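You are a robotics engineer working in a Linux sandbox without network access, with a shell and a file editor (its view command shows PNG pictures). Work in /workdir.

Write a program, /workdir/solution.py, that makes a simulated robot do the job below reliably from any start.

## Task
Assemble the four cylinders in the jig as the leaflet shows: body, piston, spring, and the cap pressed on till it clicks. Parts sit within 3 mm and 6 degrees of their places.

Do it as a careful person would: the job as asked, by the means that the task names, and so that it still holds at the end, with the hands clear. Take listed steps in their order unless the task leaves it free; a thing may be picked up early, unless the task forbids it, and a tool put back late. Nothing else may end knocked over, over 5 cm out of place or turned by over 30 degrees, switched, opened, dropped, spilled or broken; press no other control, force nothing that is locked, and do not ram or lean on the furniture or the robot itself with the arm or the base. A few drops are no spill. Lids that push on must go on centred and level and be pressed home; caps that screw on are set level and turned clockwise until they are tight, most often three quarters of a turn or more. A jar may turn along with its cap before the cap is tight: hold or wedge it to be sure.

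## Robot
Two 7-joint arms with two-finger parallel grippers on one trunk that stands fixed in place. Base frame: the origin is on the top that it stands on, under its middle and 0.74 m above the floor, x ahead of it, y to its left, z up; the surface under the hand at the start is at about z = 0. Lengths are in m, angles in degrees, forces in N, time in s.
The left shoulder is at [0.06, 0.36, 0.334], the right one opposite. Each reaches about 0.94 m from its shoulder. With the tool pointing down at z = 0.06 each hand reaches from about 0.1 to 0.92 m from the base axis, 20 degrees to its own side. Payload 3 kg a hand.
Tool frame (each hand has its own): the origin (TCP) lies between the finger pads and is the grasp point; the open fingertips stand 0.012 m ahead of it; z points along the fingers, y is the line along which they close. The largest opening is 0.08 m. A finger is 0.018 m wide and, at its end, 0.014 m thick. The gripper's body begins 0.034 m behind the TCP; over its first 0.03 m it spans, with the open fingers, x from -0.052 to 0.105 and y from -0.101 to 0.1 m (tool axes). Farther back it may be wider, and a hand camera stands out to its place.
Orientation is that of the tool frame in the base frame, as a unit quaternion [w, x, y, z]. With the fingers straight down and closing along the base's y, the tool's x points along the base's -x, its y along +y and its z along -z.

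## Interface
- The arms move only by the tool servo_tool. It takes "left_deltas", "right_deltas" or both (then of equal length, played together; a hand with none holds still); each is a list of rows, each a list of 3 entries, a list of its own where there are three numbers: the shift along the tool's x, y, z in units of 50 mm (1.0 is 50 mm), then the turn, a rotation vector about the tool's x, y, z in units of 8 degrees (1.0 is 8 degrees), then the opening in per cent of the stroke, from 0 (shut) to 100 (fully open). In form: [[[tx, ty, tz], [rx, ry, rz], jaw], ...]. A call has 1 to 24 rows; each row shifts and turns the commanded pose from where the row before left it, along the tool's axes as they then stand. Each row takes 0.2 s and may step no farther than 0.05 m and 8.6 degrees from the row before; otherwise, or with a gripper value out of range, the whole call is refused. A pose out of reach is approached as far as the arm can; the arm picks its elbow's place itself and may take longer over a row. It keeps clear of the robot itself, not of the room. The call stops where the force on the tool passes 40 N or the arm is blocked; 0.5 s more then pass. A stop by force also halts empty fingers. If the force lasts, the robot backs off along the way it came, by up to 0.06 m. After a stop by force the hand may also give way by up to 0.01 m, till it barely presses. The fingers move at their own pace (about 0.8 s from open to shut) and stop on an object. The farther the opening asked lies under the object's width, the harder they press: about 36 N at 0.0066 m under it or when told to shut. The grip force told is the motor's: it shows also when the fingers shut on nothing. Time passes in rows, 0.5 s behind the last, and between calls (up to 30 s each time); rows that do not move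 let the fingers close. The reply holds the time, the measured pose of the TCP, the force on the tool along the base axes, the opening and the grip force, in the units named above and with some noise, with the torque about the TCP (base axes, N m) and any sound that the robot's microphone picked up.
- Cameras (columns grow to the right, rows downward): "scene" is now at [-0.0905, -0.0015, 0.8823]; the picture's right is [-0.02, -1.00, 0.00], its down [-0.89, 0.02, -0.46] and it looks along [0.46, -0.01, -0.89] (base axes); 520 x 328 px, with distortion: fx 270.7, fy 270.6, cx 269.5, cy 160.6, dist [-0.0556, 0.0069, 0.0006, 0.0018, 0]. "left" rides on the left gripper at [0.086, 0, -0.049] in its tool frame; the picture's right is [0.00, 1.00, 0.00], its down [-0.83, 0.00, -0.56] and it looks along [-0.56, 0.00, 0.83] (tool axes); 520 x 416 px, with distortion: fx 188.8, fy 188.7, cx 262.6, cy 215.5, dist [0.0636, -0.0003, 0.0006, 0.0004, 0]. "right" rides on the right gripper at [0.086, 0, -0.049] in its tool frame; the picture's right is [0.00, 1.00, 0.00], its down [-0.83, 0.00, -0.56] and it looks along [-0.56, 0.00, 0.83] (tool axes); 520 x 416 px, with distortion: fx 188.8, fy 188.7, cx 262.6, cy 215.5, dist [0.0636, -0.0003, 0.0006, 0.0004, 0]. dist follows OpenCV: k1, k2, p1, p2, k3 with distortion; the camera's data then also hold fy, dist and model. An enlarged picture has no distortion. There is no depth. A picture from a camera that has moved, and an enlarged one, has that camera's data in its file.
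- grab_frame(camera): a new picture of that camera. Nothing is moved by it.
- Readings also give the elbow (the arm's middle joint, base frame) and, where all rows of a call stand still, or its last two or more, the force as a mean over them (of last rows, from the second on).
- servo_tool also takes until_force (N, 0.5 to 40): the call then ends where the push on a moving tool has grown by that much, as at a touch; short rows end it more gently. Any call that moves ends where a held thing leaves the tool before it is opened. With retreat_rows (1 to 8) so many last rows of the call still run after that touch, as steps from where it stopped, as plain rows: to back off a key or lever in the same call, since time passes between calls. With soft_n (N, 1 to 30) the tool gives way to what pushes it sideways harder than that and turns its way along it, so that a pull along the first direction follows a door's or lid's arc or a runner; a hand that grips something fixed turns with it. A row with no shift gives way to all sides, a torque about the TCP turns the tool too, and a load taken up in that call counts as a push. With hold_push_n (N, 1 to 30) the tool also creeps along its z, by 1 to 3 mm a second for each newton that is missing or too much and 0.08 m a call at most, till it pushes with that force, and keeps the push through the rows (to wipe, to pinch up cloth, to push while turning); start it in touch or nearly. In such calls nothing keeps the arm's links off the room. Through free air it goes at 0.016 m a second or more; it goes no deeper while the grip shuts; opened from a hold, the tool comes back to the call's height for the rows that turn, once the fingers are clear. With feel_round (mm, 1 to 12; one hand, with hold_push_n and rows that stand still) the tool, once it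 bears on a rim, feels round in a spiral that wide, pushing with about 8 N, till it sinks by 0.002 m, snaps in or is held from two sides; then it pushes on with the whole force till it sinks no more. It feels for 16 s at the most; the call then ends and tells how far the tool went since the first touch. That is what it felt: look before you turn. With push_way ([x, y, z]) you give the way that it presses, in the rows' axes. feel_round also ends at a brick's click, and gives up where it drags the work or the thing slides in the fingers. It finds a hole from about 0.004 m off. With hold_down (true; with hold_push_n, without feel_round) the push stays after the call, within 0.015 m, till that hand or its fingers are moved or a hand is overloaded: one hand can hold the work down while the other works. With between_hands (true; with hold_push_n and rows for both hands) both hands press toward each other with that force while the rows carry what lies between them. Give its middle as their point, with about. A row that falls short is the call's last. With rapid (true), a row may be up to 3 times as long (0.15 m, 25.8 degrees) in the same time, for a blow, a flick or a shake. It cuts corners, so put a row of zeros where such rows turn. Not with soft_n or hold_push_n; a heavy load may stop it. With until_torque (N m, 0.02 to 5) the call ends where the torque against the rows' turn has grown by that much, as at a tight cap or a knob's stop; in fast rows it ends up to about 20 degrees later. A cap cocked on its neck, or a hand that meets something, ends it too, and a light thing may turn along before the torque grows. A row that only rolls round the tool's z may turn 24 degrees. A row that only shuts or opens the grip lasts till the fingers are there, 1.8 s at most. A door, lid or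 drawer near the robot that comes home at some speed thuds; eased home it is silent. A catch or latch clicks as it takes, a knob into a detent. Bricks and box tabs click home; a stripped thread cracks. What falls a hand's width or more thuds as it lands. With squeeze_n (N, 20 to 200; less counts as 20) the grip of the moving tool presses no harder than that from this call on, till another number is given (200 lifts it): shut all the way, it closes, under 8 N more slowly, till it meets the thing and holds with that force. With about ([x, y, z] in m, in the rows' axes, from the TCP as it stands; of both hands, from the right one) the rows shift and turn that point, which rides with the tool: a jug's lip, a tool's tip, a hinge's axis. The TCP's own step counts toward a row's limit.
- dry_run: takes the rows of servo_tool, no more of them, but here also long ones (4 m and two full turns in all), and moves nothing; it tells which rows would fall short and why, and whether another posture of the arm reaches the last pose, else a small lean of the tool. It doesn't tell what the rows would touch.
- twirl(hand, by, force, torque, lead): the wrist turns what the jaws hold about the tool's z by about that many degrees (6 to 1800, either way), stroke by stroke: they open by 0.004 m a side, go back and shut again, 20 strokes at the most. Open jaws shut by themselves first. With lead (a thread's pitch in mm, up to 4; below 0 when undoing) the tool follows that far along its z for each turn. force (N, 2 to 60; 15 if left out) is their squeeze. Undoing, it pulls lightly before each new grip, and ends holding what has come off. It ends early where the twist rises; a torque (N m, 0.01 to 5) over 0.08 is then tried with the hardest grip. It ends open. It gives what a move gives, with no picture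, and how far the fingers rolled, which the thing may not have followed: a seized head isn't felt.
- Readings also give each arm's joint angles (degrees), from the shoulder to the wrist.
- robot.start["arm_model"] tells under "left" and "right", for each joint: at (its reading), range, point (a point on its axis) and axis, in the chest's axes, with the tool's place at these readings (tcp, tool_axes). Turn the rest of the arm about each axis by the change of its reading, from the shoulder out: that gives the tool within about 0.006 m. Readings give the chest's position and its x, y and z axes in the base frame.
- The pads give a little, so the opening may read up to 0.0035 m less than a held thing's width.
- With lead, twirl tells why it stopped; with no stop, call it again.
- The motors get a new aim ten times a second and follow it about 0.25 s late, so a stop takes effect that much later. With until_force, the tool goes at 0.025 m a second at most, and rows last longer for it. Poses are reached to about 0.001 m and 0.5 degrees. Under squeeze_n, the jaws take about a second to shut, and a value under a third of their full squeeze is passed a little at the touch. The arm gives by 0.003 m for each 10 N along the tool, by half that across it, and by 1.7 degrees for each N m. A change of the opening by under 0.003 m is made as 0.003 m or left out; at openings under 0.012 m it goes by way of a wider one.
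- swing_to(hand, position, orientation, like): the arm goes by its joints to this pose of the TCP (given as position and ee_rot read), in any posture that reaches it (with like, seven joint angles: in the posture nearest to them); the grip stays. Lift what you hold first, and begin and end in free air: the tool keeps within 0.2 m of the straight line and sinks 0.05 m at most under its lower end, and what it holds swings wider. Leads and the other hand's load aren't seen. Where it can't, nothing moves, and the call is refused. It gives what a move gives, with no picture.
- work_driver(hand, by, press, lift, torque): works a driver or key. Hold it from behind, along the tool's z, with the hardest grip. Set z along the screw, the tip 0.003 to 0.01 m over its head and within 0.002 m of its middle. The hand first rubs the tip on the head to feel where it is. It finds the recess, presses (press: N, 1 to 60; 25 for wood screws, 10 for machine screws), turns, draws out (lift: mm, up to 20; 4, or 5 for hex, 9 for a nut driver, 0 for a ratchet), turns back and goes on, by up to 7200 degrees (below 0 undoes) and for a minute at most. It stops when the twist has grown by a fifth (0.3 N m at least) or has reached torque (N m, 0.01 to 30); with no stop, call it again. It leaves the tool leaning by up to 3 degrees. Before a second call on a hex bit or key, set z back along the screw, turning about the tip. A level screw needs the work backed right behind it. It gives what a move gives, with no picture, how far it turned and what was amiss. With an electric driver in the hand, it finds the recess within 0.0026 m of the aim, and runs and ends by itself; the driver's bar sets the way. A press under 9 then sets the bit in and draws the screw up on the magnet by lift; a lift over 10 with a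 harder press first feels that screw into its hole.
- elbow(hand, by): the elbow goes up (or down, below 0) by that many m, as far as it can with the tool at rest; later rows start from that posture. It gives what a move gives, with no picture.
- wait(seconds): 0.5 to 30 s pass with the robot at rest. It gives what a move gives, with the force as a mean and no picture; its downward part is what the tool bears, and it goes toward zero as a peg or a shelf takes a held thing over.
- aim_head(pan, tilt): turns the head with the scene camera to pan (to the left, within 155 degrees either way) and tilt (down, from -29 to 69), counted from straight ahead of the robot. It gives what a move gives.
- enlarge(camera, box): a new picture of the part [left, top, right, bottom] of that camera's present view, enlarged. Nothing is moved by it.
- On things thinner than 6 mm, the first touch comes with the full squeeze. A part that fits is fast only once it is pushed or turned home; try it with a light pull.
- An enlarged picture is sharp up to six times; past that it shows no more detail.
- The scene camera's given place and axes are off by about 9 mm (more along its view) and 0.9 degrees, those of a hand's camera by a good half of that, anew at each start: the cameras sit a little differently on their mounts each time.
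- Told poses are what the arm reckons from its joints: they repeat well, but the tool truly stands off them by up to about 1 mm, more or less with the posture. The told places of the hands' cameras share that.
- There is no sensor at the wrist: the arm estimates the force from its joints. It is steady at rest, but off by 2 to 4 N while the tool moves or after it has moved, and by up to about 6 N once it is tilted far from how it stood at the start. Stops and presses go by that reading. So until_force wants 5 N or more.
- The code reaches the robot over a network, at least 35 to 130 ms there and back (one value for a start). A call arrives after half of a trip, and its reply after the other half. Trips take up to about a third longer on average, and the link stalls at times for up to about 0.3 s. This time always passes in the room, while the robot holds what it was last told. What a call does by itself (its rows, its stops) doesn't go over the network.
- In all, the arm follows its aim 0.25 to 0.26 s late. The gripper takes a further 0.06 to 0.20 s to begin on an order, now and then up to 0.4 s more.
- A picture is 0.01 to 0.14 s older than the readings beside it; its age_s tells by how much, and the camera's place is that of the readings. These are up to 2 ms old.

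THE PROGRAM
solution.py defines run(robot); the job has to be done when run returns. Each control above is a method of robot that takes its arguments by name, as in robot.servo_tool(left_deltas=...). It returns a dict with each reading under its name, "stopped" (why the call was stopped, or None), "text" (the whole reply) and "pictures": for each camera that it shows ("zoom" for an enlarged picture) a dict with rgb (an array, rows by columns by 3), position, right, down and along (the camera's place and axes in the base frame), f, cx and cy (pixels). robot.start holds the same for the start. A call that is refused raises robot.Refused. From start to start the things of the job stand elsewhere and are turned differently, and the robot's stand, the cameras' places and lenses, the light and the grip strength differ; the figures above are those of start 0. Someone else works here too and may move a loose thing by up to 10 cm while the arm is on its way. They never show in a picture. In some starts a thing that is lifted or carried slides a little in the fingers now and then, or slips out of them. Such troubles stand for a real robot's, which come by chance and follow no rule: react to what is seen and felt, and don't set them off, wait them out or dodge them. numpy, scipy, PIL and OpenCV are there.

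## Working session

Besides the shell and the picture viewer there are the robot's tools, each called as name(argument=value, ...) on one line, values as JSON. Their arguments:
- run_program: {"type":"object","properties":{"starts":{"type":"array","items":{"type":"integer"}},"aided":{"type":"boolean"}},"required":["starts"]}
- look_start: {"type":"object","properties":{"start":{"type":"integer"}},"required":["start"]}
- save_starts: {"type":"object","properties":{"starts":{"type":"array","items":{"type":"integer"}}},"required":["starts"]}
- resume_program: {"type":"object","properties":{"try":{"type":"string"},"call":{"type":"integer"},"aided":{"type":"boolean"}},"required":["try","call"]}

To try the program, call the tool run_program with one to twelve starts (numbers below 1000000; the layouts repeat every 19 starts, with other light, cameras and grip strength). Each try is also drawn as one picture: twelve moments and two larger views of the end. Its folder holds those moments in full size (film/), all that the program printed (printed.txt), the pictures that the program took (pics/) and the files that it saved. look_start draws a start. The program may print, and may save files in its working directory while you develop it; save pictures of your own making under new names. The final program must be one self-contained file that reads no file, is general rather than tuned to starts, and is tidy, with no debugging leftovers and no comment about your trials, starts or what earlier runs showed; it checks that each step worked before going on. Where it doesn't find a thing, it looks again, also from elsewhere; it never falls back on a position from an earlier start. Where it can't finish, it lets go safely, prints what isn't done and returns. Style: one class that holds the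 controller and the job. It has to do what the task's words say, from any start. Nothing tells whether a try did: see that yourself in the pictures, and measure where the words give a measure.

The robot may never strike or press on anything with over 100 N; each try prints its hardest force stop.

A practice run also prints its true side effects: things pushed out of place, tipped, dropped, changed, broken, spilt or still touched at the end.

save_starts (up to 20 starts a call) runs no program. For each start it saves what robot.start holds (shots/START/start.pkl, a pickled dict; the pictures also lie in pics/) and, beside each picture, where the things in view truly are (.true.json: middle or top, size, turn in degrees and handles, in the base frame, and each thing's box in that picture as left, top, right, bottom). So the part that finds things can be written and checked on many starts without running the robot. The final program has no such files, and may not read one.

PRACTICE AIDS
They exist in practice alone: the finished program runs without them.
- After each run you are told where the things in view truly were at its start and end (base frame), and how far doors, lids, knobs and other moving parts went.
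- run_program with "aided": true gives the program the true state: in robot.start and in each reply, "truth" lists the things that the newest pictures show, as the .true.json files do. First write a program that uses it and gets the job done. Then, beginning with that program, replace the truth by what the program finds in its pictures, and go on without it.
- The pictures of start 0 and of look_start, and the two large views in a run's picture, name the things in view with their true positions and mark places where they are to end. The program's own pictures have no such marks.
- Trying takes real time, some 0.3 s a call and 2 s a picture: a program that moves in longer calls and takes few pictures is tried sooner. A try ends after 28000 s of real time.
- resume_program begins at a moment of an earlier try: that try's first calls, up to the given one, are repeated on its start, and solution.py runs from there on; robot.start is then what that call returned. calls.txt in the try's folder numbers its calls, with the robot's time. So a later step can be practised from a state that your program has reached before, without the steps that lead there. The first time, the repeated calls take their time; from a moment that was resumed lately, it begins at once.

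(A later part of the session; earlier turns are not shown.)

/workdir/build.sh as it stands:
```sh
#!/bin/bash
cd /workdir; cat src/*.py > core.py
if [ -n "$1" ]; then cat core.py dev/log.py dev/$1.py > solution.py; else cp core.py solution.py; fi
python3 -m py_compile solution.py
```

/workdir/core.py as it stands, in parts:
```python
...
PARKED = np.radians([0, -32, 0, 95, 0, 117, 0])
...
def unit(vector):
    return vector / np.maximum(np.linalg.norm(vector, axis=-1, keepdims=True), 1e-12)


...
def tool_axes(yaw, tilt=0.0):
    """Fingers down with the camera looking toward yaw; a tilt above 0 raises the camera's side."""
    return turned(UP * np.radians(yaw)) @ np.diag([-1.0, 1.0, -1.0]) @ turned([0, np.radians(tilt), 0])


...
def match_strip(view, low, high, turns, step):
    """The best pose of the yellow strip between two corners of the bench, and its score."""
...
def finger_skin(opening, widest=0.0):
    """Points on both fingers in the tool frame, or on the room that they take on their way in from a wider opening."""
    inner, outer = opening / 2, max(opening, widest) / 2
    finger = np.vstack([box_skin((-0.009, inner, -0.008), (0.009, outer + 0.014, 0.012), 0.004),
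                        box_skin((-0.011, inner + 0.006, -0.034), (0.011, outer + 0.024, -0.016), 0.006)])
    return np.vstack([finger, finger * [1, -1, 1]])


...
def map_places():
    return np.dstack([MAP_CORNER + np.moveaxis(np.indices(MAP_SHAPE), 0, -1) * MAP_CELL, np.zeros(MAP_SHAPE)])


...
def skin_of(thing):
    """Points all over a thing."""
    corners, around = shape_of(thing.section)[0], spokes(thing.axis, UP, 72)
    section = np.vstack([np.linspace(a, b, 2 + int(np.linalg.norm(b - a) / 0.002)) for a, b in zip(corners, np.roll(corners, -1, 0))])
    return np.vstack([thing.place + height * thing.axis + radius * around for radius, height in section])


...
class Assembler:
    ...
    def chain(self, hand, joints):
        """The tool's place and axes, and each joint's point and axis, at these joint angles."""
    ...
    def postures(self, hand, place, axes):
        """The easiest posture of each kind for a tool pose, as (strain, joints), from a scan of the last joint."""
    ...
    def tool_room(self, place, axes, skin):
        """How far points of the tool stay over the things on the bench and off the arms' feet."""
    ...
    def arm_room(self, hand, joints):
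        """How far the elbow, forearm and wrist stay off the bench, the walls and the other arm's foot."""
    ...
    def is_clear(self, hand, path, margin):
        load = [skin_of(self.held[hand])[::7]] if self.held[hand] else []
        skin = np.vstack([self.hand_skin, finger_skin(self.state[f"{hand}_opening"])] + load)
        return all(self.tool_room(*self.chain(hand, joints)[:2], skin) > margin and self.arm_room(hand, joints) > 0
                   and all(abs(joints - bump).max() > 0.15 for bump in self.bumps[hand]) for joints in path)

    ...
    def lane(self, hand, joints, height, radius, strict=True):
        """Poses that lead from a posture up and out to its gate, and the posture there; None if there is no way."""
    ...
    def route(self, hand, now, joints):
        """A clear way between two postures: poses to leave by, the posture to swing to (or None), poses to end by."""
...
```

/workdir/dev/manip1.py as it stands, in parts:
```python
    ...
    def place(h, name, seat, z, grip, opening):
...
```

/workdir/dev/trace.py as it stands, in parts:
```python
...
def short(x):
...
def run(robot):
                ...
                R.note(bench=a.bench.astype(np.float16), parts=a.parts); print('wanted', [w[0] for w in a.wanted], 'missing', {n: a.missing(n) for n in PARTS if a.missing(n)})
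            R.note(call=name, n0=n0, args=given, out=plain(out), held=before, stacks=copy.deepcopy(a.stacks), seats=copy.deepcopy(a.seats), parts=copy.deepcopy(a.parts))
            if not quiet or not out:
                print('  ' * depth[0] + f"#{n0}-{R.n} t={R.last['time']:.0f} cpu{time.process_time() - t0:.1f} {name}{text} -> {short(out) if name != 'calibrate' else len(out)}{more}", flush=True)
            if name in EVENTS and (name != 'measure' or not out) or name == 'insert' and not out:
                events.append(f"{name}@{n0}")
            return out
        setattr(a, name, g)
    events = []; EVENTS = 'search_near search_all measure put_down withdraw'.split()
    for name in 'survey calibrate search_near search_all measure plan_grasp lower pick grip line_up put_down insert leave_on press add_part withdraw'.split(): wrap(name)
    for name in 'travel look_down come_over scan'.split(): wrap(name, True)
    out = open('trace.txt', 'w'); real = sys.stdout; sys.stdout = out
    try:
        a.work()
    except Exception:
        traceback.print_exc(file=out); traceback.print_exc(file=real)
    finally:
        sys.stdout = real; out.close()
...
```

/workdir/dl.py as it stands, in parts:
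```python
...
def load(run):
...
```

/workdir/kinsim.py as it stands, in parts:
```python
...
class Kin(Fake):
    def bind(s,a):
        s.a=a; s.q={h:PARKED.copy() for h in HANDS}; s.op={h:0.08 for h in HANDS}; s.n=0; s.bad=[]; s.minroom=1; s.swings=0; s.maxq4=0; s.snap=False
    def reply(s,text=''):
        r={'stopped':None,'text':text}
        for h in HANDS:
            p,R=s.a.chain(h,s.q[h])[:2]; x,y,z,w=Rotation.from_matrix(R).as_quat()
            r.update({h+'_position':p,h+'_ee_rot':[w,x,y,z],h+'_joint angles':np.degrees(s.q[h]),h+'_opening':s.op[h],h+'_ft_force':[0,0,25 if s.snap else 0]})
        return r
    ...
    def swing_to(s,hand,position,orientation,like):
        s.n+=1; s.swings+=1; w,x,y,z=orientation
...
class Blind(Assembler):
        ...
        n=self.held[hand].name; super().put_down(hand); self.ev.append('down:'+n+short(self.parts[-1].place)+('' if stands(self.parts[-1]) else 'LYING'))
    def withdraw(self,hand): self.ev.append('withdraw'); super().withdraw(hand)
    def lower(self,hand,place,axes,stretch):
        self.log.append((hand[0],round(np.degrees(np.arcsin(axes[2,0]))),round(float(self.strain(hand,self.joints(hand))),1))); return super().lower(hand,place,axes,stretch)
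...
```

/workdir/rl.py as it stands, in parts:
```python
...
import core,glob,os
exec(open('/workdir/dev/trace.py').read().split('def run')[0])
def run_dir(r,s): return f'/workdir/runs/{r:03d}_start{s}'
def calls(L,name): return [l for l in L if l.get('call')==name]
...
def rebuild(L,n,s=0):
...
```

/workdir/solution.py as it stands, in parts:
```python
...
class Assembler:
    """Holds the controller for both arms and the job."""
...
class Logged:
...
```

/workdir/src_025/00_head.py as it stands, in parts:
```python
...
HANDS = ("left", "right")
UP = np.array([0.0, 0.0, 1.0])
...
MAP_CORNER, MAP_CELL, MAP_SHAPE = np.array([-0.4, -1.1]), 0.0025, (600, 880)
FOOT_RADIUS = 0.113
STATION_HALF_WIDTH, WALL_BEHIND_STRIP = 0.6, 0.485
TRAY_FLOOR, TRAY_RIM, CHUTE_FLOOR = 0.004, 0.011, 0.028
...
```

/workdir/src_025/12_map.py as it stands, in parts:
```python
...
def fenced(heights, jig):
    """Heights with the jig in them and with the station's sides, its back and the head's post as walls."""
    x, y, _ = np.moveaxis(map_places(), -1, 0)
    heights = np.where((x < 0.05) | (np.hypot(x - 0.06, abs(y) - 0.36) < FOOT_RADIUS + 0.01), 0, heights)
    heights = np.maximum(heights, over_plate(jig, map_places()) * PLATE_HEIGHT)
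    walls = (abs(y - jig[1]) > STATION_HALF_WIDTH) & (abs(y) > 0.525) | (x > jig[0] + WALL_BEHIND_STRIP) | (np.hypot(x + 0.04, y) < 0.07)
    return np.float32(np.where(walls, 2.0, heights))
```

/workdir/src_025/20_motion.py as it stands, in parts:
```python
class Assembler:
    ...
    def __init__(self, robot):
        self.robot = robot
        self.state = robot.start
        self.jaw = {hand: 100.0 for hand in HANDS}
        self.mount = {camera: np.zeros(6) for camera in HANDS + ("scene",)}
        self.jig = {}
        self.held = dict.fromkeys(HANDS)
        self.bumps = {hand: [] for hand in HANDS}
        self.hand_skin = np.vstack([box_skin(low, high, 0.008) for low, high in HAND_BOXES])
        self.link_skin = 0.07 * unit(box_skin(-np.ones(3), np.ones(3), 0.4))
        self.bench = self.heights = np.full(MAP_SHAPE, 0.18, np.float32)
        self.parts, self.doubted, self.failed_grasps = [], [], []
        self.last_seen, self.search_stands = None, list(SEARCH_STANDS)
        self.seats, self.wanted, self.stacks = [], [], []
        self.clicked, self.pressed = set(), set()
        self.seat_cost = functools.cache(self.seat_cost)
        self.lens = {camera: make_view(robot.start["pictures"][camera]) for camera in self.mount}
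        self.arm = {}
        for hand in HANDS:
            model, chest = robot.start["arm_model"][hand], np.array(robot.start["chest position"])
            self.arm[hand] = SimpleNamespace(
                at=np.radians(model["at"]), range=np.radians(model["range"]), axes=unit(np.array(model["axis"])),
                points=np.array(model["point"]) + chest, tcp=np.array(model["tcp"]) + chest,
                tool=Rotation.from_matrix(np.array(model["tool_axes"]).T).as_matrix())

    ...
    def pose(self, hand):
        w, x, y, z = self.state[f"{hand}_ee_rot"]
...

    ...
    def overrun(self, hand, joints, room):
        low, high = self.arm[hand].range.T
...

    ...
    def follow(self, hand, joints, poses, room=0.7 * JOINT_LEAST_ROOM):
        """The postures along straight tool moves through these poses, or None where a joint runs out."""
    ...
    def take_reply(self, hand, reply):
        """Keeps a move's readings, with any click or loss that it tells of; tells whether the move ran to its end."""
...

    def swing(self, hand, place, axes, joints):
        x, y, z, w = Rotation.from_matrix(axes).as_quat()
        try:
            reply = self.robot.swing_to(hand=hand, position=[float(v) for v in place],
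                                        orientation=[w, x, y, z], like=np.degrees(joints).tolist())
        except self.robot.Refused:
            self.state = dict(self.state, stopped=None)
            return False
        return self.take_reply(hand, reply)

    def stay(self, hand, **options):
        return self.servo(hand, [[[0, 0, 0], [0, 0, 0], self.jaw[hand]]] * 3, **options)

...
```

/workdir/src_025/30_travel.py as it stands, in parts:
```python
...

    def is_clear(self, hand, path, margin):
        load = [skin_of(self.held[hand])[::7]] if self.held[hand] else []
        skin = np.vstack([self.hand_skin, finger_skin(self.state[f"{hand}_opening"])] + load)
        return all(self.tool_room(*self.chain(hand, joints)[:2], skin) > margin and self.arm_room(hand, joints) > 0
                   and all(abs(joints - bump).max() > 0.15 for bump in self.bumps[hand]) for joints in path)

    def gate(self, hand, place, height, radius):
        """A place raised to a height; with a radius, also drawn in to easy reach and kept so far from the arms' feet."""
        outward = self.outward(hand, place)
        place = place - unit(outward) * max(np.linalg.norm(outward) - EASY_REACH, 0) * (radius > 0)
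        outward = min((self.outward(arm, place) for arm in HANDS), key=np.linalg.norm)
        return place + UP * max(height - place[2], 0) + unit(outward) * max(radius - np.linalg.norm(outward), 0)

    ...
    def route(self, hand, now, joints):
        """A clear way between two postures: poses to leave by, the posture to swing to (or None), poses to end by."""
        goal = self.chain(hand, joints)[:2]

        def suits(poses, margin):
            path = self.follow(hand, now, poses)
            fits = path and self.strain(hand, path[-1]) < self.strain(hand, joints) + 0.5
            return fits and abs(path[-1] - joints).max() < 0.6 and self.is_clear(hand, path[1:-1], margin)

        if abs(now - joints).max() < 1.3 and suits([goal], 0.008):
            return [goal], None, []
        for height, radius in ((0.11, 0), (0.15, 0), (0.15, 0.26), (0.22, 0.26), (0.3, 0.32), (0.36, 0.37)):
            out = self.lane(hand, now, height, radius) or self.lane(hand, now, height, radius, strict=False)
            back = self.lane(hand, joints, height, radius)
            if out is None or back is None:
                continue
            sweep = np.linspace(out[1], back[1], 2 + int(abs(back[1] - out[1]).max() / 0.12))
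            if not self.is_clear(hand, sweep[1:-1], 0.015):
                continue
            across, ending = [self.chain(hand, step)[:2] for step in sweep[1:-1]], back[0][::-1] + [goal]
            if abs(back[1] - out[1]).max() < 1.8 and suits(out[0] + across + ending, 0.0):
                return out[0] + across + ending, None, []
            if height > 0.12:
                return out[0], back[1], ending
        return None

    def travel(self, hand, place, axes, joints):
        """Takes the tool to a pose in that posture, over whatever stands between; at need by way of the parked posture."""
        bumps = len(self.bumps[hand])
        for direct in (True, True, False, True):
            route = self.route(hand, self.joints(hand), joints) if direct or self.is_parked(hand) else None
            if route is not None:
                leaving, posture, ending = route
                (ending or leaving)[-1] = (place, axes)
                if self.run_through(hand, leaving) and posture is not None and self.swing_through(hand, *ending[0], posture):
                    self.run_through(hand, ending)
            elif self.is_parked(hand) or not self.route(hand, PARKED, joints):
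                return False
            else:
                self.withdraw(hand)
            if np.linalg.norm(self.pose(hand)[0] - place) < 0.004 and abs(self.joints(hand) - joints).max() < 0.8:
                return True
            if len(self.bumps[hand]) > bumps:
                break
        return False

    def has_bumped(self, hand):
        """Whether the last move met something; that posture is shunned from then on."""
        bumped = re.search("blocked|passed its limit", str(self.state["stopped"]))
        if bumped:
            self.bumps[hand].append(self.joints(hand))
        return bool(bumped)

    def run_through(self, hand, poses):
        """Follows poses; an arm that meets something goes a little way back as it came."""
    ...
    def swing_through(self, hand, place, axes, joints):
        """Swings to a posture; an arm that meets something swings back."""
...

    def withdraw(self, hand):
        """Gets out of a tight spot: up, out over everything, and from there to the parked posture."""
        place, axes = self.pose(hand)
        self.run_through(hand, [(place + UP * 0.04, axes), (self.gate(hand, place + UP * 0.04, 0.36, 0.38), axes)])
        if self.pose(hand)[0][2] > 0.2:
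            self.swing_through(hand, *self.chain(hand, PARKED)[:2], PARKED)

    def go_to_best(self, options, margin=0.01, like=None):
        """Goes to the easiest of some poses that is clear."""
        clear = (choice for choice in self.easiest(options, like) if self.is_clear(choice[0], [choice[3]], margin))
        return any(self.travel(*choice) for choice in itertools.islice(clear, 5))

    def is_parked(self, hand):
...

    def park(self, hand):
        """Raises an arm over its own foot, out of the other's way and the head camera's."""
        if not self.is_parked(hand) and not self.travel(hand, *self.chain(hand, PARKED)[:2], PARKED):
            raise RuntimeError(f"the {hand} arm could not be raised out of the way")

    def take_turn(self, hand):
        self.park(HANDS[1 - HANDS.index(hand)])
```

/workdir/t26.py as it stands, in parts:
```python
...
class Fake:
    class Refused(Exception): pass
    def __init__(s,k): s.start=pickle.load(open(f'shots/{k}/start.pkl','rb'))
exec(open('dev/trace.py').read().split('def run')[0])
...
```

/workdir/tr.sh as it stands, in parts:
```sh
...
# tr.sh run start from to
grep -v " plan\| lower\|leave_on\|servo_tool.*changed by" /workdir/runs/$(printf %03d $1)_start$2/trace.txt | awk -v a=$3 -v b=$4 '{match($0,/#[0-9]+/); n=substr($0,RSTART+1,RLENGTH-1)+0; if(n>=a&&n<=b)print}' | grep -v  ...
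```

```bash
cd /workdir && cat > t71.py <<'EOF'
from rl import *
L=load(run_dir(25,20)); a=rebuild(L,322,20); h='left'
c=[l for l in calls(L,'put_down')+calls(L,'withdraw') if l['n0']>=322][0]; a.held=c['held']; print(short(a.held[h]))
now=a.joints(h)
goal=a.postures(h,np.array([.18,0,.0361]),tool_axes(120,-22)); print([(round(s,2),short(q)) for s,q in goal])
for name,joints in (('goal',goal[0][1]),('parked',PARKED)):
  print(name, a.route(h,now,joints) is not None)
  for height, radius in ((0.11, 0), (0.15, 0), (0.15, 0.26), (0.22, 0.26), (0.3, 0.32), (0.36, 0.37)):
    o1=a.lane(h,now,height,radius); out=o1 or a.lane(h,now,height,radius,strict=False); back=a.lane(h,joints,height,radius)
    print(height,radius,'strict',o1 is not None,out and (short(out[1]),short(out[0][-1][0])),back and (short(back[1]),short(back[0][-1][0])))
    if out and back:
        sweep = np.linspace(out[1], back[1], 2 + int(abs(back[1] - out[1]).max() / 0.12))
        skin = np.vstack([a.hand_skin, finger_skin(0.0125)])
        print('   room',np.round([a.tool_room(*a.chain(h,q)[:2],skin) for q in sweep[::3]],3), np.round(min(a.arm_room(h,q) for q in sweep),3))
t=time.time()
for _ in range(200): a.is_clear(h,[now],0)
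print((time.time()-t)/200)
EOF
python3 t71.py; grep -h "REFUSED" runs/02[1-5]*/trace.txt | sed 's/#[0-9]*//' | sort | uniq -c; grep -c REFUSED runs/02[1-5]*/trace.txt | grep -v ":0"; grep -c "withdraw" runs/02[1-5]*/trace.txt | grep -v ":0"
```

```text
<spring [1.8, -1.9, 14.0] ax[-0.72, 0.27, -0.64]>
[(0.0, 'q[69, 20, 1, 143, 6, 39, -175]'), (2.79, 'q[-13, 76, 74, 137, -72, 80, -123]')]
goal False
0.11 0 strict True ('q[46, 27, 32, 127, -140, 16, -48]', '[131.5, -200.6, 110.0]') ('q[69, 7, 1, 145, 5, 49, -174]', '[179.8, -0.0, 110.0]')
   room [0.037 0.038 0.05  0.078 0.075 0.086 0.086 0.092] -1.332
0.15 0 strict True ('q[47, 21, 31, 127, -134, 11, -52]', '[131.5, -200.6, 150.0]') ('q[69, 2, 1, 144, 5, 56, -173]', '[179.8, -0.0, 150.0]')
   room [0.037 0.022 0.033 0.093 0.123 0.125 0.129 0.136] -1.016
0.15 0.26 strict True ('q[32, 13, 41, 137, -156, 10, -31]', '[166.5, -122.7, 150.0]') ('q[69, 2, 1, 144, 5, 56, -173]', '[179.8, -0.0, 150.0]')
   room [0.135 0.133 0.133 0.141 0.131 0.135 0.125 0.13  0.136] -0.635
0.22 0.26 strict True ('q[32, 2, 41, 135, -156, -2, -26]', '[166.5, -122.7, 220.0]') ('q[69, -7, 1, 142, 4, 67, -172]', '[179.8, -0.0, 220.0]')
   room [0.205 0.132 0.084 0.095 0.143 0.184 0.202 0.196 0.205] -0.567
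0.3 0.32 strict False None ('q[69, -14, 1, 136, 4, 79, -172]', '[179.8, -0.0, 300.0]')
0.36 0.37 strict False None ('q[69, -17, 0, 130, 4, 88, -171]', '[179.8, -0.0, 360.0]')
parked True
0.11 0 strict True ('q[46, 27, 32, 127, -140, 16, -48]', '[131.5, -200.6, 110.0]') ('q[0, -32, 0, 95, 0, 117, 0]', '[355.1, 360.2, 686.6]')
   room [0.037 0.127 0.304 0.268 0.32  0.46  0.572 0.66 ] 0.042
0.15 0 strict True ('q[47, 21, 31, 127, -134, 11, -52]', '[131.5, -200.6, 150.0]') ('q[0, -32, 0, 95, 0, 117, 0]', '[355.1, 360.2, 686.6]')
   room [0.037 0.134 0.345 0.329 0.394 0.497 0.618] 0.048
0.15 0.26 strict True ('q[32, 13, 41, 137, -156, 10, -31]', '[166.5, -122.7, 150.0]') ('q[0, -32, 0, 95, 0, 117, 0]', '[355.1, 360.2, 686.6]')
   room [0.135 0.212 0.307 0.363 0.358 0.458 0.523 0.623] 0.109
0.22 0.26 strict True ('q[32, 2, 41, 135, -156, -2, -26]', '[166.5, -122.7, 220.0]') ('q[0, -32, 0, 95, 0, 117, 0]', '[355.1, 360.2, 686.6]')
   room [0.205 0.177 0.385 0.457 0.483 0.504 0.553 0.634] 0.106
0.3 0.32 strict False None ('q[0, -28, 0, 92, 0, 116, 0]', '[380.0, 360.2, 686.6]')
0.36 0.37 strict False None ('q[0, -20, 0, 86, 0, 115, 0]', '[430.0, 360.2, 686.6]')
0.0009025120735168457
     62    swing_to REFUSED it found no way there; nothing moved
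runs/021_start2/trace.txt:3
runs/021_start5/trace.txt:1
runs/022_start11/trace.txt:2
runs/022_start15/trace.txt:9
runs/022_start18/trace.txt:1
runs/024_start2/trace.txt:4
runs/024_start8/trace.txt:8
runs/025_start20/trace.txt:32
runs/025_start25/trace.txt:2
runs/022_start11/trace.txt:2
runs/022_start15/trace.txt:3
runs/022_start18/trace.txt:2
runs/022_start9/trace.txt:2
runs/023_start10/trace.txt:1
runs/024_start2/trace.txt:4
runs/024_start8/trace.txt:1
runs/025_start20/trace.txt:28
runs/025_start24/trace.txt:2
runs/025_start25/trace.txt:1
runs/025_start29/trace.txt:2
```

```bash
cd /workdir && for d in 022_start15 024_start2 024_start8 025_start25 025_start24 025_start29; do echo == $d; grep -A1 "REFUSED\|withdraw" runs/$d/trace.txt | sed 's/cpu[0-9.]* //' | cut -c1-170 | head -14; done; sed -n 320,326p runs/025_start20/calls.txt | cut -c1-300
```

```text
== 022_start15
  #179 swing_to REFUSED it found no way there; nothing moved
  #181 swing_to REFUSED it found no way there; nothing moved
          #181-183 t=243 withdraw[right] -> None
  #185 swing_to REFUSED it found no way there; nothing moved
        #177-185 t=244 travel[right, [307.1, 363.5, 225.6], R(yaw -155 tilt 8), q[73, 43, -1, 73, -6, 60, -130]] -> False
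  #187 swing_to REFUSED it found no way there; nothing moved
  #189 swing_to REFUSED it found no way there; nothing moved
        #185-189 t=247 travel[right, [322.5, 370.7, 208.4], R(yaw -155 tilt 22), q[76, 41, -4, 81, -20, 45, -120]] -> False
--
  #195 swing_to REFUSED it found no way there; nothing moved
  #197 swing_to REFUSED it found no way there; nothing moved
          #197-199 t=266 withdraw[right] -> None
      #201-203 t=281 lower -> 0.0005 F=[2.2, -1.0, 0.5]
--
== 024_start2
  #182 swing_to REFUSED it found no way there; nothing moved
  #184 swing_to REFUSED it found no way there; nothing moved
        #184-186 t=252 withdraw[left] -> None
    #188-189 t=260 line_up -> [297.1, -254.3, 14.0] held <silver body [-6.7, -0.7, 27.7] ax[0.25, -0.0, -0.97]> holds True | off truth [-0.9, 0.3, 0.4] tilt 0 was <silver
--
          #272-274 t=410 withdraw[right] -> None
      #277-279 t=422 lower -> -0.0002 F=[0.8, -0.8, -0.1]
--
  #287 swing_to REFUSED it found no way there; nothing moved
  #289 swing_to REFUSED it found no way there; nothing moved
        #289-291 t=439 withdraw[right] -> None
    #294-295 t=446 line_up -> [296.8, -254.2, 14.0] held <black piston [12.6, -0.3, 35.6] ax[-0.34, -0.0, -0.94]> holds True | off truth [0.4, -0.0, 1.0] tilt 0 was <blac
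--
          #505-507 t=826 withdraw[right] -> None
== 024_start8
          #427-429 t=635 withdraw[left] -> None
  #392-473 t=672 search_all[] -> None <cap [472.3, -372.2, 5.1] ax[0.0, 0.0, 1.0]> <cap [338.9, -346.6, 4.9] ax[0.0, 0.0, 1.0]> <cap [405.6, -359.4, 4.4] ax[0.0, 0.0, 1.0
--
  #672 swing_to REFUSED it found no way there; nothing moved
  #674 swing_to REFUSED it found no way there; nothing moved
  #676 swing_to REFUSED it found no way there; nothing moved
  #678 swing_to REFUSED it found no way there; nothing moved
        #670-678 t=896 travel[left, [267.9, -313.5, 110.5], R(yaw 155 tilt 8), q[74, 41, -1, 94, -9, 40, -125]] -> False
  #680 swing_to REFUSED it found no way there; nothing moved
  #682 swing_to REFUSED it found no way there; nothing moved
  #684 swing_to REFUSED it found no way there; nothing moved
  #686 swing_to REFUSED it found no way there; nothing moved
        #678-686 t=900 travel[left, [267.9, -313.5, 160.5], R(yaw 155 tilt 8), q[76, 36, -2, 94, -7, 45, -126]] -> False
== 025_start25
  #379 swing_to REFUSED it found no way there; nothing moved
  #381 swing_to REFUSED it found no way there; nothing moved
        #381-383 t=594 withdraw[left] -> None
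    #386-387 t=601 line_up -> [298.7, 182.3, 14.0] held <cap [5.5, -0.1, 23.9] ax[-0.42, -0.0, -0.91]> holds True | off truth [-0.3, -0.6, -0.0] tilt 5 was <cap [6.1, 0.0
== 025_start24
          #270-272 t=416 withdraw[left] -> None
      #275-277 t=427 lower -> -0.0004 F=[-1.7, 0.8, -0.2]
--
        #414-416 t=677 withdraw[right] -> None
    #419-421 t=688 lower -> 0.0008 F=[2.0, 0.0, -1.8]
== 025_start29
      #68-70 t=70 withdraw[right] -> None
      #74-76 t=82 withdraw[right] -> None
Stopped: the views of the label strip do not agree.
320 478.8 s servo_tool
321 480.7 s servo_tool
322 482.3 s servo_tool
323 487.1 s servo_tool
324 488.4 s servo_tool
325 489.5 s servo_tool
326 490.8 s servo_tool
```

```bash
cd /workdir && python3 - <<'EOF'
import re
p='src/20_motion.py'; s=open(p).read()
old=s[s.index("    def swing(self, hand"):s.index("    def stay(self")]
new='''    def swing(self, hand, place, axes, joints, splits=2):
        """Goes to a posture by the joints, in two halves if the whole is refused; tells whether it got there."""
        x, y, z, w = Rotation.from_matrix(axes).as_quat()
        try:
            return self.take_reply(hand, self.robot.swing_to(hand=hand, position=[float(v) for v in place],
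                                                             orientation=[w, x, y, z], like=np.degrees(joints).tolist()))
        except self.robot.Refused:
            self.state, halfway = dict(self.state, stopped=None), (self.joints(hand) + joints) / 2
        halves = [(*self.chain(hand, halfway)[:2], halfway), (place, axes, joints)]
        return splits > 0 and all(self.swing(hand, *half, splits - 1) for half in halves)

'''
s=s.replace(old,new)
s=s.replace("self.bench = self.heights = np.full(MAP_SHAPE, 0.18, np.float32)",
            "self.bench = self.heights = np.float32(np.where(abs(map_places()[..., 1]) > NEAREST_WALL, 2.0, 0.18))")
open(p,'w').write(s)

p='src/00_head.py'; s=open(p).read()
s=s.replace("STATION_HALF_WIDTH, WALL_BEHIND_STRIP = 0.6, 0.485","STATION_HALF_WIDTH, NEAREST_WALL, WALL_BEHIND_STRIP = 0.6, 0.525, 0.485")
open(p,'w').write(s)
p='src/12_map.py'; s=open(p).read()
s=s.replace("""    walls = (abs(y - jig[1]) > STATION_HALF_WIDTH) & (abs(y) > 0.525) | (x > jig[0] + WALL_BEHIND_STRIP) | (np.hypot(x + 0.04, y) < 0.07)
""","""    sides = (abs(y - jig[1]) > STATION_HALF_WIDTH) & (abs(y) > NEAREST_WALL)
    walls = sides | (x > jig[0] + WALL_BEHIND_STRIP) | (np.hypot(x + 0.04, y) < 0.07)
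""")
open(p,'w').write(s)

p='src/30_travel.py'; s=open(p).read()
old=s[s.index("    def is_clear(self"):s.index("    def gate(self")]
new='''    def rooms(self, hand, path):
        """The room of the tool with its load, and that of the arm, at each posture; none where the arm has met something."""
        load = [skin_of(self.held[hand])[::7]] if self.held[hand] else []
        skin = np.vstack([self.hand_skin, finger_skin(self.state[f"{hand}_opening"])] + load)
        for joints in path:
            bumped = any(abs(joints - bump).max() < 0.15 for bump in self.bumps[hand])
            yield self.tool_room(*self.chain(hand, joints)[:2], skin), self.arm_room(hand, joints) - bumped

    def is_clear(self, hand, path, margin):
        return all(tool > margin and arm > 0 for tool, arm in self.rooms(hand, path))

'''
s=s.replace(old,new)
s=s.replace("""        goal = self.chain(hand, joints)[:2]

        def suits""","""        goal, drift = self.chain(hand, joints)[:2], 0.2 if joints is PARKED else 0.6

        def suits""").replace("abs(path[-1] - joints).max() < 0.6 and","abs(path[-1] - joints).max() < drift and")
old=s[s.index("    def travel(self"):s.index("    def has_bumped")]
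new='''    def take_route(self, hand, place, axes, joints):
        """Follows a clear way to a pose, if there is one; tells whether the tool is then there, in about that posture."""
        route = self.route(hand, self.joints(hand), joints)
        if route is not None:
            leaving, posture, ending = route
            (ending or leaving)[-1] = (place, axes)
            if self.run_through(hand, leaving) and posture is not None and self.swing_through(hand, *ending[0], posture):
                self.run_through(hand, ending)
        return np.linalg.norm(self.pose(hand)[0] - place) < 0.004 and abs(self.joints(hand) - joints).max() < 0.8

    def travel(self, hand, place, axes, joints):
        """Takes the tool to a pose in that posture, over whatever stands between; at need by way of the parked posture."""
        bumps = len(self.bumps[hand])
        for direct in (True, True, False):
            if not direct and (self.is_parked(hand) or not self.route(hand, PARKED, joints) or not self.withdraw(hand)):
                break
            if self.take_route(hand, place, axes, joints):
                return True
            if len(self.bumps[hand]) > bumps:
                break
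        return False

'''
s=s.replace(old,new)
old=s[s.index("    def withdraw(self"):s.index("    def go_to_best")]
new='''    def ease_off(self, hand):
        """Gets a little out of a tight spot: straight up while low, else by the small swing that leaves most room."""
        (place, axes), now = self.pose(hand), self.joints(hand)
        if place[2] < 0.25 and self.run_through(hand, [(place + UP * 0.05, axes)]):
            return
        ways = unit(self.chance.normal(size=(150, 7)) + 2 * unit(PARKED - now))
        ends = [joints for joints in now + 0.45 * ways if not self.overrun(hand, joints, 0.02).any()]
        merits = [np.minimum(list(self.rooms(hand, np.linspace(now, joints, 4)[1:])), 0.03).sum()
                  + 0.1 * min(self.chain(hand, joints)[0][2], 0.4) - 0.02 * np.linalg.norm(joints - PARKED) for joints in ends]
        for k in np.argsort(merits)[-1:]:
            self.swing_through(hand, *self.chain(hand, ends[k])[:2], ends[k])

    def withdraw(self, hand):
        """Raises an arm over its own foot, out of the other's way and the head camera's; tells whether it is there."""
        for _ in range(10):
            if self.is_parked(hand) or self.take_route(hand, *self.chain(hand, PARKED)[:2], PARKED):
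                return True
            self.ease_off(hand)
        return False

'''
s=s.replace(old,new)
old=s[s.index("    def park(self"):s.index("    def take_turn")]
new='''    def park(self, hand):
        if not self.withdraw(hand):
            raise RuntimeError(f"the {hand} arm could not be raised out of the way")

'''
s=s.replace(old,new)
open(p,'w').write(s)
p='src/20_motion.py'; s=open(p).read()
s=s.replace("        self.bumps = {hand: [] for hand in HANDS}\n","        self.bumps, self.chance = {hand: [] for hand in HANDS}, np.random.default_rng(0)\n")
open(p,'w').write(s)
EOF
./build.sh trace; sed -n 1,200p src/30_travel.py | grep -n "is_parked" ; ls shots | tr '\n' ' '
```

```text
92:            if not direct and (self.is_parked(hand) or not self.route(hand, PARKED, joints) or not self.withdraw(hand)):
142:            if self.is_parked(hand) or self.take_route(hand, *self.chain(hand, PARKED)[:2], PARKED):
152:    def is_parked(self, hand):
0 1 10 11 12 13 14 15 16 17 18 2 3 4 5 6 7 8 9 
```

save_starts(starts=[40,41,42,43,44,45,46,47,48,49,50,51,52,53,54,55,56,57,58,59])

```text
shots/40: start.pkl, pics/000_scene.true.json, pics/000_right.true.json, pics/000_left.true.json
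shots/41: start.pkl, pics/000_scene.true.json, pics/000_right.true.json, pics/000_left.true.json
shots/42: start.pkl, pics/000_scene.true.json, pics/000_right.true.json, pics/000_left.true.json
shots/43: start.pkl, pics/000_scene.true.json, pics/000_right.true.json, pics/000_left.true.json
shots/44: start.pkl, pics/000_scene.true.json, pics/000_right.true.json, pics/000_left.true.json
shots/45: start.pkl, pics/000_scene.true.json, pics/000_right.true.json, pics/000_left.true.json
shots/46: start.pkl, pics/000_scene.true.json, pics/000_right.true.json, pics/000_left.true.json
shots/47: start.pkl, pics/000_scene.true.json, pics/000_right.true.json, pics/000_left.true.json
shots/48: start.pkl, pics/000_scene.true.json, pics/000_right.true.json, pics/000_left.true.json
shots/49: start.pkl, pics/000_scene.true.json, pics/000_right.true.json, pics/000_left.true.json
shots/50: start.pkl, pics/000_scene.true.json, pics/000_right.true.json, pics/000_left.true.json
shots/51: start.pkl, pics/000_scene.true.json, pics/000_right.true.json, pics/000_left.true.json
shots/52: start.pkl, pics/000_scene.true.json, pics/000_right.true.json, pics/000_left.true.json
shots/53: start.pkl, pics/000_scene.true.json, pics/000_right.true.json, pics/000_left.true.json
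shots/54: start.pkl, pics/000_scene.true.json, pics/000_right.true.json, pics/000_left.true.json
shots/55: start.pkl, pics/000_scene.true.json, pics/000_right.true.json, pics/000_left.true.json
shots/56: start.pkl, pics/000_scene.true.json, pics/000_right.true.json, pics/000_left.true.json
shots/57: start.pkl, pics/000_scene.true.json, pics/000_right.true.json, pics/000_left.true.json
shots/58: start.pkl, pics/000_scene.true.json, pics/000_right.true.json, pics/000_left.true.json
shots/59: start.pkl, pics/000_scene.true.json, pics/000_right.true.json, pics/000_left.true.json
```

```bash
cd /workdir && cat > t72.py <<'EOF'
from kinsim import *
for k in list(range(19))+list(range(40,60)):
    R=Kin(0); R.start=pickle.load(open(f'shots/{k}/start.pkl','rb')); a=Blind(R); R.bind(a); a.ev=[]
    R.q={h:np.radians(R.start[h+'_joint angles']) for h in HANDS}; a.state=R.reply()
    f=a.ease_off
    def e(h): a.ev.append('ease'); f(h)
    a.ease_off=e
    out=[]
    for h in HANDS:
        q=a.joints(h); p=a.pose(h)[0]; rm=next(a.rooms(h,[q])); n=R.n; sw=R.swings
        ok=a.withdraw(h); out+=[h[0],short(p),short(q),np.round(rm,2),ok,R.n-n,R.swings-sw]
    sc,jig=match_strip(a.lens['scene'], (0.1, -0.5), (0.6, 0.5), np.radians(np.arange(-30, 31, 3)), 0.003)
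    print(k,*out,set(a.ev)-{'withdraw'} or '',round(float(sc),2),np.round(jig[[0,1,3]],2))
EOF
python3 t72.py
```

```text
0 l [554.3, 332.5, 321.1] q[0, -8, 4, 130, 1, 58, 3] [0.13 0.17] None 1 0 r [664.8, -155.3, 282.1] q[14, 18, 5, 102, -2, 60, 20] [0.09 0.13] None 1 0  0.27 [ 0.28 -0.02  0.  ]
1 l [509.0, 468.2, 334.4] q[-13, -15, 0, 134, 0, 60, -13] [-1.65 -1.6 ] None 2 1 r [641.8, 33.9, 269.5] q[30, 31, 6, 84, -3, 65, 36] [0.08 0.12] None 3 1 {'ease'} 0.27 [0.27 0.08 0.  ]
2 l [669.5, -54.9, 250.2] q[33, 39, 2, 74, -2, 68, 35] [0.06 0.1 ] None 3 1 r [413.9, -490.1, 349.9] q[-19, -31, -1, 147, 0, 65, -20] [-1.66 -1.6 ] None 4 2 {'ease'} 0.25 [ 0.26 -0.2   0.  ]
3 l [472.3, 301.1, 281.6] q[5, -19, 3, 147, 1, 52, 7] [0.09 0.13] None 1 0 r [492.6, -170.9, 323.0] q[9, -13, 14, 134, 4, 59, 21] [0.13 0.18] None 1 0  0.24 [ 0.26 -0.02  0.  ]
4 l [544.5, 391.3, 250.9] q[-4, -4, 0, 137, 0, 48, -4] [ 0.06 -1.56] None 2 1 r [626.5, -51.0, 242.8] q[24, 22, 5, 102, -2, 56, 30] [0.05 0.1 ] None 3 1 {'ease'} 0.24 [0.26 0.03 0.  ]
5 l [507.7, 327.5, 334.9] q[3, -17, 1, 137, 0, 60, 4] [0.14 0.19] None 1 0 r [570.2, -175.8, 252.0] q[15, 5, 5, 125, 0, 50, 20] [0.06 0.1 ] None 1 0  0.24 [ 0.28 -0.03  0.  ]
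6 l [496.6, 452.6, 268.7] q[-12, -13, 0, 143, 0, 50, -12] [-1.7  -1.58] None 2 1 r [611.7, -48.0, 256.2] q[24, 19, 6, 105, -2, 56, 31] [0.06 0.11] None 3 1 {'ease'} 0.25 [0.25 0.08 0.  ]
7 l [442.3, 336.3, 315.1] q[2, -28, 1, 150, 1, 58, 3] [0.12 0.17] None 1 0 r [529.8, -144.8, 245.1] q[20, 1, 5, 131, 0, 48, 25] [0.05 0.1 ] None 3 1  0.25 [ 0.26 -0.01  0.  ]
8 l [587.3, 372.9, 333.3] q[-2, -3, 0, 122, 0, 61, -2] [0.14 0.19] None 1 0 r [534.4, -106.3, 323.3] q[22, -1, 6, 121, 0, 60, 28] [0.13 0.18] None 3 1  0.29 [0.25 0.04 0.  ]
9 l [460.0, 508.6, 334.7] q[-20, -21, -1, 140, 0, 61, -20] [-1.68 -1.62] None 4 2 r [564.9, 26.4, 325.3] q[33, 16, 5, 99, -1, 66, 38] [0.13 0.18] None 3 1 {'ease'} 0.23 [0.22 0.09 0.  ]
10 l [346.3, 441.7, 319.5] q[-2, -48, -13, 161, -10, 66, -7] [-1.65 -1.53] None 2 1 r [539.6, 53.7, 328.4] q[37, 15, 4, 99, -1, 66, 42] [0.14 0.18] None 3 1 {'ease'} 0.23 [0.27 0.07 0.  ]
11 l [474.3, 475.6, 277.6] q[-17, -16, 1, 145, 0, 51, -16] [-1.73 -1.66] None 4 2 r [601.8, 13.4, 285.0] q[30, 21, 5, 96, -2, 62, 36] [0.09 0.14] None 3 1 {'ease'} 0.26 [0.27 0.1  0.  ]
12 l [622.0, 100.9, 327.0] q[21, 12, 4, 103, -1, 65, 25] [0.13 0.18] None 1 0 r [502.7, -347.4, 282.5] q[1, -14, 0, 142, 0, 52, 2] [0.09 0.14] None 1 0  0.25 [ 0.28 -0.1   0.  ]
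13 l [470.4, 508.5, 310.1] q[-20, -18, 0, 141, 0, 56, -20] [-1.7  -1.65] None 2 1 r [600.0, -22.5, 267.1] q[27, 19, 5, 103, -2, 58, 33] [0.08 0.12] None 3 1 {'ease'} 0.28 [0.26 0.08 0.  ]
14 l [540.9, 386.8, 242.1] q[-4, -4, 0, 138, 0, 46, -3] [ 0.05 -1.56] None 3 1 r [655.9, -56.5, 300.8] q[22, 23, 6, 92, -2, 65, 29] [0.11 0.15] None 1 0 {'ease'} 0.25 [0.26 0.04 0.  ]
15 l [501.2, 473.4, 325.9] q[-14, -15, 0, 136, 0, 59, -14] [-1.69 -1.61] None 4 2 r [542.4, -12.3, 304.3] q[31, 9, 5, 111, -1, 60, 36] [0.11 0.16] None 3 1 {'ease'} 0.26 [0.25 0.08 0.  ]
16 l [536.9, 403.8, 298.7] q[-8, -10, 2, 135, 0, 55, -6] [ 0.11 -1.53] None 2 1 r [674.5, -121.5, 289.7] q[16, 21, 6, 96, -2, 63, 23] [0.1  0.14] None 1 0 {'ease'} 0.23 [0.26 0.01 0.  ]
17 l [584.3, 315.8, 327.8] q[3, -3, 2, 123, 0, 60, 5] [0.14 0.18] None 1 0 r [568.6, -95.4, 349.3] q[23, 4, 5, 112, 0, 65, 28] [0.16 0.2 ] None 3 1  0.27 [ 0.26 -0.02  0.  ]
18 l [615.0, 268.2, 257.2] q[6, 7, 4, 121, -1, 52, 10] [0.07 0.11] None 1 0 r [577.2, -235.8, 293.0] q[9, 0, 5, 125, 0, 55, 14] [0.1  0.15] None 1 0  0.26 [ 0.27 -0.02  0.  ]
40 l [557.4, 43.3, 295.5] q[24, 9, 9, 112, -2, 59, 34] [0.1  0.15] None 3 1 r [476.3, -503.6, 350.1] q[-19, -19, 0, 136, 0, 63, -19] [-1.66 -1.61] None 2 1 {'ease'} 0.24 [ 0.28 -0.23  0.  ]
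41 l [484.6, 332.7, 321.7] q[2, -20, 1, 142, 0, 58, 3] [0.13 0.17] None 1 0 r [611.5, -157.0, 327.1] q[16, 7, 5, 110, -1, 63, 21] [0.14 0.18] None 1 0  0.25 [ 0.25 -0.03  0.  ]
42 l [554.2, 424.8, 256.1] q[-9, -3, 1, 134, 0, 49, -8] [-1.71 -1.6 ] None 2 1 r [604.6, -116.5, 266.8] q[20, 12, 4, 113, -1, 55, 25] [0.07 0.12] None 1 0 {'ease'} 0.26 [0.24 0.04 0.  ]
43 l [576.1, 246.1, 328.6] q[8, -3, 5, 123, 0, 60, 12] [0.14 0.18] None 1 0 r [614.2, -174.4, 318.7] q[14, 7, 5, 112, -1, 61, 19] [0.13 0.17] None 1 0  0.27 [ 0.26 -0.02  0.  ]
44 l [452.2, 495.9, 330.4] q[-19, -23, 0, 143, 0, 60, -19] [-1.68 -1.63] None 2 1 r [611.6, -2.4, 316.2] q[30, 20, 4, 94, -2, 66, 34] [0.12 0.17] None 3 1 {'ease'} 0.28 [0.27 0.09 0.  ]
45 l [522.6, 271.7, 292.4] q[5, -10, 6, 137, 1, 54, 10] [0.1  0.14] None 1 0 r [524.3, -94.9, 305.5] q[-10, -1, 39, 123, 1, 57, 29] [0.11 0.16] None 3 1  0.27 [ 0.28 -0.01  0.  ]
46 l [511.5, 436.2, 292.2] q[-10, -13, 1, 139, 0, 54, -10] [-1.67 -1.56] None 2 1 r [553.1, -86.8, 270.5] q[24, 6, 5, 120, -1, 54, 29] [0.08 0.12] None 3 1 {'ease'} 0.27 [0.28 0.04 0.  ]
47 l [483.8, 466.3, 304.7] q[-14, -17, 0, 141, 0, 56, -15] [-1.68 -1.61] None 4 2 r [484.9, -2.1, 277.5] q[34, 5, 6, 121, -1, 54, 40] [0.09 0.13] None 3 1 {'ease'} 0.25 [0.21 0.07 0.  ]
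48 l [459.4, 489.9, 334.1] q[-18, -22, 0, 142, 0, 61, -18] [-1.68 -1.61] None 4 2 r [619.7, -27.9, 258.3] q[26, 22, 5, 100, -2, 58, 32] [0.07 0.11] None 3 1 {'ease'} 0.25 [0.27 0.08 0.  ]
49 l [514.7, 426.9, 290.2] q[-9, -12, 1, 139, 0, 53, -8] [-1.68 -1.56] None 2 1 r [637.6, 23.0, 311.1] q[30, 27, 5, 84, -2, 69, 35] [0.12 0.16] None 3 1 {'ease'} 0.28 [0.25 0.09 0.  ]
50 l [594.6, 155.6, 337.9] q[16, 4, 5, 113, 0, 63, 21] [0.15 0.19] None 1 0 r [523.3, -400.6, 256.8] q[-5, -8, 0, 140, 0, 48, -5] [ 0.06 -1.57] None 2 1 {'ease'} 0.23 [ 0.28 -0.11  0.  ]
51 l [361.1, 462.3, 325.3] q[-20, -42, 1, 158, 1, 65, -20] [-1.66 -1.59] None 4 2 r [572.6, 20.5, 245.6] q[32, 20, 5, 104, -2, 56, 38] [0.05 0.1 ] None 3 1 {'ease'} 0.23 [0.25 0.07 0.  ]
52 l [453.8, 327.9, 313.0] q[3, -26, 1, 148, 1, 58, 4] [0.12 0.17] None 1 0 r [522.6, -77.1, 344.7] q[26, -1, 5, 118, 0, 63, 31] [0.15 0.2 ] None 3 1  0.29 [0.27 0.02 0.  ]
53 l [432.3, 421.2, 350.6] q[-10, -31, 1, 146, 1, 65, -10] [ 0.16 -1.49] None 2 1 r [554.2, 47.8, 328.9] q[36, 16, 4, 97, -1, 66, 40] [0.14 0.18] None 3 1 {'ease'} 0.24 [0.26 0.1  0.  ]
54 l [484.0, 411.2, 316.9] q[-7, -20, 1, 142, 0, 58, -7] [ 0.12 -1.52] None 2 1 r [608.6, -24.2, 278.9] q[27, 19, 5, 101, -2, 60, 33] [0.09 0.13] None 3 1 {'ease'} 0.23 [0.27 0.05 0.  ]
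55 l [512.9, 275.1, 290.5] q[6, -12, 5, 139, 1, 53, 10] [0.1  0.14] None 1 0 r [634.1, -218.4, 320.0] q[9, 8, 5, 110, -1, 62, 15] [0.13 0.17] None 1 0  0.23 [ 0.26 -0.    0.  ]
56 l [584.1, 367.2, 274.6] q[-1, 0, 1, 128, 0, 52, -1] [0.08 0.13] None 1 0 r [568.1, -169.2, 313.6] q[16, 0, 5, 121, 0, 59, 21] [0.12 0.17] None 1 0  0.26 [ 0.27 -0.02  0.  ]
57 l [555.4, 274.1, 269.4] q[5, -3, 5, 132, 0, 51, 10] [0.08 0.12] None 1 0 r [588.9, -121.3, 274.7] q[19, 9, 6, 116, -1, 55, 25] [0.08 0.13] None 1 0  0.25 [ 0.27 -0.02  0.  ]
58 l [472.6, 477.7, 340.6] q[-17, -21, 1, 140, 0, 61, -16] [-1.67 -1.61] None 4 2 r [632.2, -63.6, 285.6] q[23, 19, 5, 100, -2, 61, 28] [0.09 0.14] None 3 1 {'ease'} 0.29 [0.26 0.08 0.  ]
59 l [636.2, 15.0, 301.6] q[26, 23, 6, 92, -2, 65, 32] [0.11 0.15] None 3 1 r [479.0, -470.6, 282.7] q[-16, -16, 1, 144, 0, 52, -15] [-1.7  -1.65] None 2 1 {'ease'} 0.25 [ 0.28 -0.22  0.  ]
```

```bash
cd /workdir && sed -i 's/np.float32(np.where(abs(map_places()\[..., 1\]) > NEAREST_WALL, 2.0, 0.18))/np.full(MAP_SHAPE, 0.18, np.float32)/' src/20_motion.py && ./build.sh trace && python3 - <<'EOF'
s=open('kinsim.py').read()
s=s.replace("    def withdraw(self,hand): self.ev.append('withdraw'); super().withdraw(hand)\n","    def ease_off(self,hand): self.ev.append('ease'); super().ease_off(hand)\n")
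open('kinsim.py','w').write(s)
s=open('dev/trace.py').read()
s=s.replace("put_down withdraw'","put_down ease_off'").replace("add_part withdraw'","add_part ease_off'")
open('dev/trace.py','w').write(s)
EOF
./build.sh trace
cat > t72.py <<'EOF'
from kinsim import *
for k in list(range(19))+list(range(40,60)):
    R=Kin(0); R.start=pickle.load(open(f'shots/{k}/start.pkl','rb')); a=Blind(R); R.bind(a); a.ev=[]
    R.q={h:np.radians(R.start[h+'_joint angles']) for h in HANDS}; a.state=R.reply()
    out=[]
    for h in HANDS:
        q=a.joints(h); rt=a.route(h,q,PARKED); sg=1 if h=='left' else -1
        path=a.follow(h,q,rt[0]); path=path+(list(np.linspace(path[-1],rt[1],20)) if rt[1] is not None else [])
        ys=[sg*a.chain(h,x)[2][3:,1].max() if sg>0 else -a.chain(h,x)[2][3:,1].min() for x in path]
        ok=a.withdraw(h); out+=[h[0],ok,'swing' if rt[1] is not None else 'rows',np.round([ys[0],max(ys)],3)]
    print(k,*out,a.ev)
EOF
python3 t72.py
```

```text
0 l True rows [0.355 0.36 ] r True rows [0.31  0.379] []
1 l True rows [0.468 0.468] r True swing [0.238 0.362] []
2 l True swing [0.215 0.363] r True swing [0.49 0.49] []
3 l True rows [0.358 0.369] r True rows [0.338 0.37 ] []
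4 l True rows [0.391 0.391] r True swing [0.274 0.362] []
5 l True rows [0.359 0.366] r True rows [0.325 0.385] []
6 l True rows [0.453 0.453] r True swing [0.278 0.362] []
7 l True rows [0.361 0.364] r True swing [0.324 0.363] []
8 l True rows [0.373 0.373] r True swing [0.324 0.363] []
9 l True swing [0.509 0.509] r True swing [0.264 0.364] []
10 l True rows [0.442 0.442] r True swing [0.258 0.365] []
11 l True swing [0.476 0.476] r True swing [0.257 0.363] []
12 l True rows [0.301 0.388] r True rows [0.359 0.362] []
13 l True swing [0.508 0.508] r True swing [0.271 0.363] []
14 l True rows [0.387 0.387] r True rows [0.278 0.385] []
15 l True rows [0.473 0.473] r True swing [0.285 0.364] []
16 l True rows [0.404 0.404] r True rows [0.299 0.382] []
17 l True rows [0.354 0.365] r True swing [0.314 0.363] []
18 l True rows [0.343 0.367] r True rows [0.341 0.374] []
40 l True swing [0.295 0.362] r True swing [0.503 0.503] []
41 l True rows [0.36  0.364] r True rows [0.321 0.385] []
42 l True rows [0.425 0.425] r True rows [0.304 0.388] []
43 l True rows [0.345 0.372] r True rows [0.324 0.382] []
44 l True swing [0.496 0.496] r True swing [0.264 0.363] []
45 l True rows [0.35  0.367] r True swing [0.318 0.36 ] []
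46 l True rows [0.436 0.436] r True swing [0.305 0.363] []
47 l True rows [0.466 0.466] r True swing [0.292 0.365] []
48 l True swing [0.49 0.49] r True swing [0.268 0.363] []
49 l True rows [0.427 0.427] r True swing [0.247 0.363] []
50 l True rows [0.324 0.387] r True rows [0.401 0.401] []
51 l True swing [0.463 0.463] r True swing [0.254 0.364] []
52 l True rows [0.362 0.367] r True swing [0.32  0.364] []
53 l True rows [0.422 0.422] r True swing [0.257 0.364] []
54 l True rows [0.411 0.411] r True swing [0.271 0.363] []
55 l True rows [0.351 0.368] r True rows [0.333 0.372] []
56 l True rows [0.367 0.367] r True rows [0.331 0.387] []
57 l True rows [0.348 0.367] r True rows [0.31  0.384] []
58 l True swing [0.478 0.478] r True swing [0.283 0.362] []
59 l True swing [0.265 0.362] r True swing [0.471 0.471] []
```

```bash
cd /workdir && cat > t73.py <<'EOF'
from rl import *
import base64,zlib
L=load(run_dir(25,20)); a=rebuild(L,322,20)
c=[l for l in L if l.get('call')=='withdraw'][0]
blob=base64.b64encode(zlib.compress(pickle.dumps(dict(heights=np.float16(a.heights),held=c['held'],model=a.robot.start['arm_model'])))).decode()
open('dev/stuck.py','w').write(f'''

import base64, zlib
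BLOB={blob!r}
def run(robot):
    d=pickle.loads(zlib.decompress(base64.b64decode(BLOB)))
    R=Logged(robot); R.verbose=True
    R.start=dict(robot.start); R.start['arm_model']=d['model']
    R.start['pictures']={{c:robot.grab_frame(camera=c)['pictures'][c] for c in ('left','right','scene')}}
    a=Assembler(R); a.heights=np.float32(d['heights']); a.held=d['held']; a.jaw['left']=0.0
    print(np.round(np.degrees(a.joints('left'))))
    print(a.withdraw('left'))
''')
EOF
python3 t73.py; ./build.sh stuck; ls -la solution.py
```

```text
-rw-r--r-- 1 agent agent 112660 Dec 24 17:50 solution.py
```

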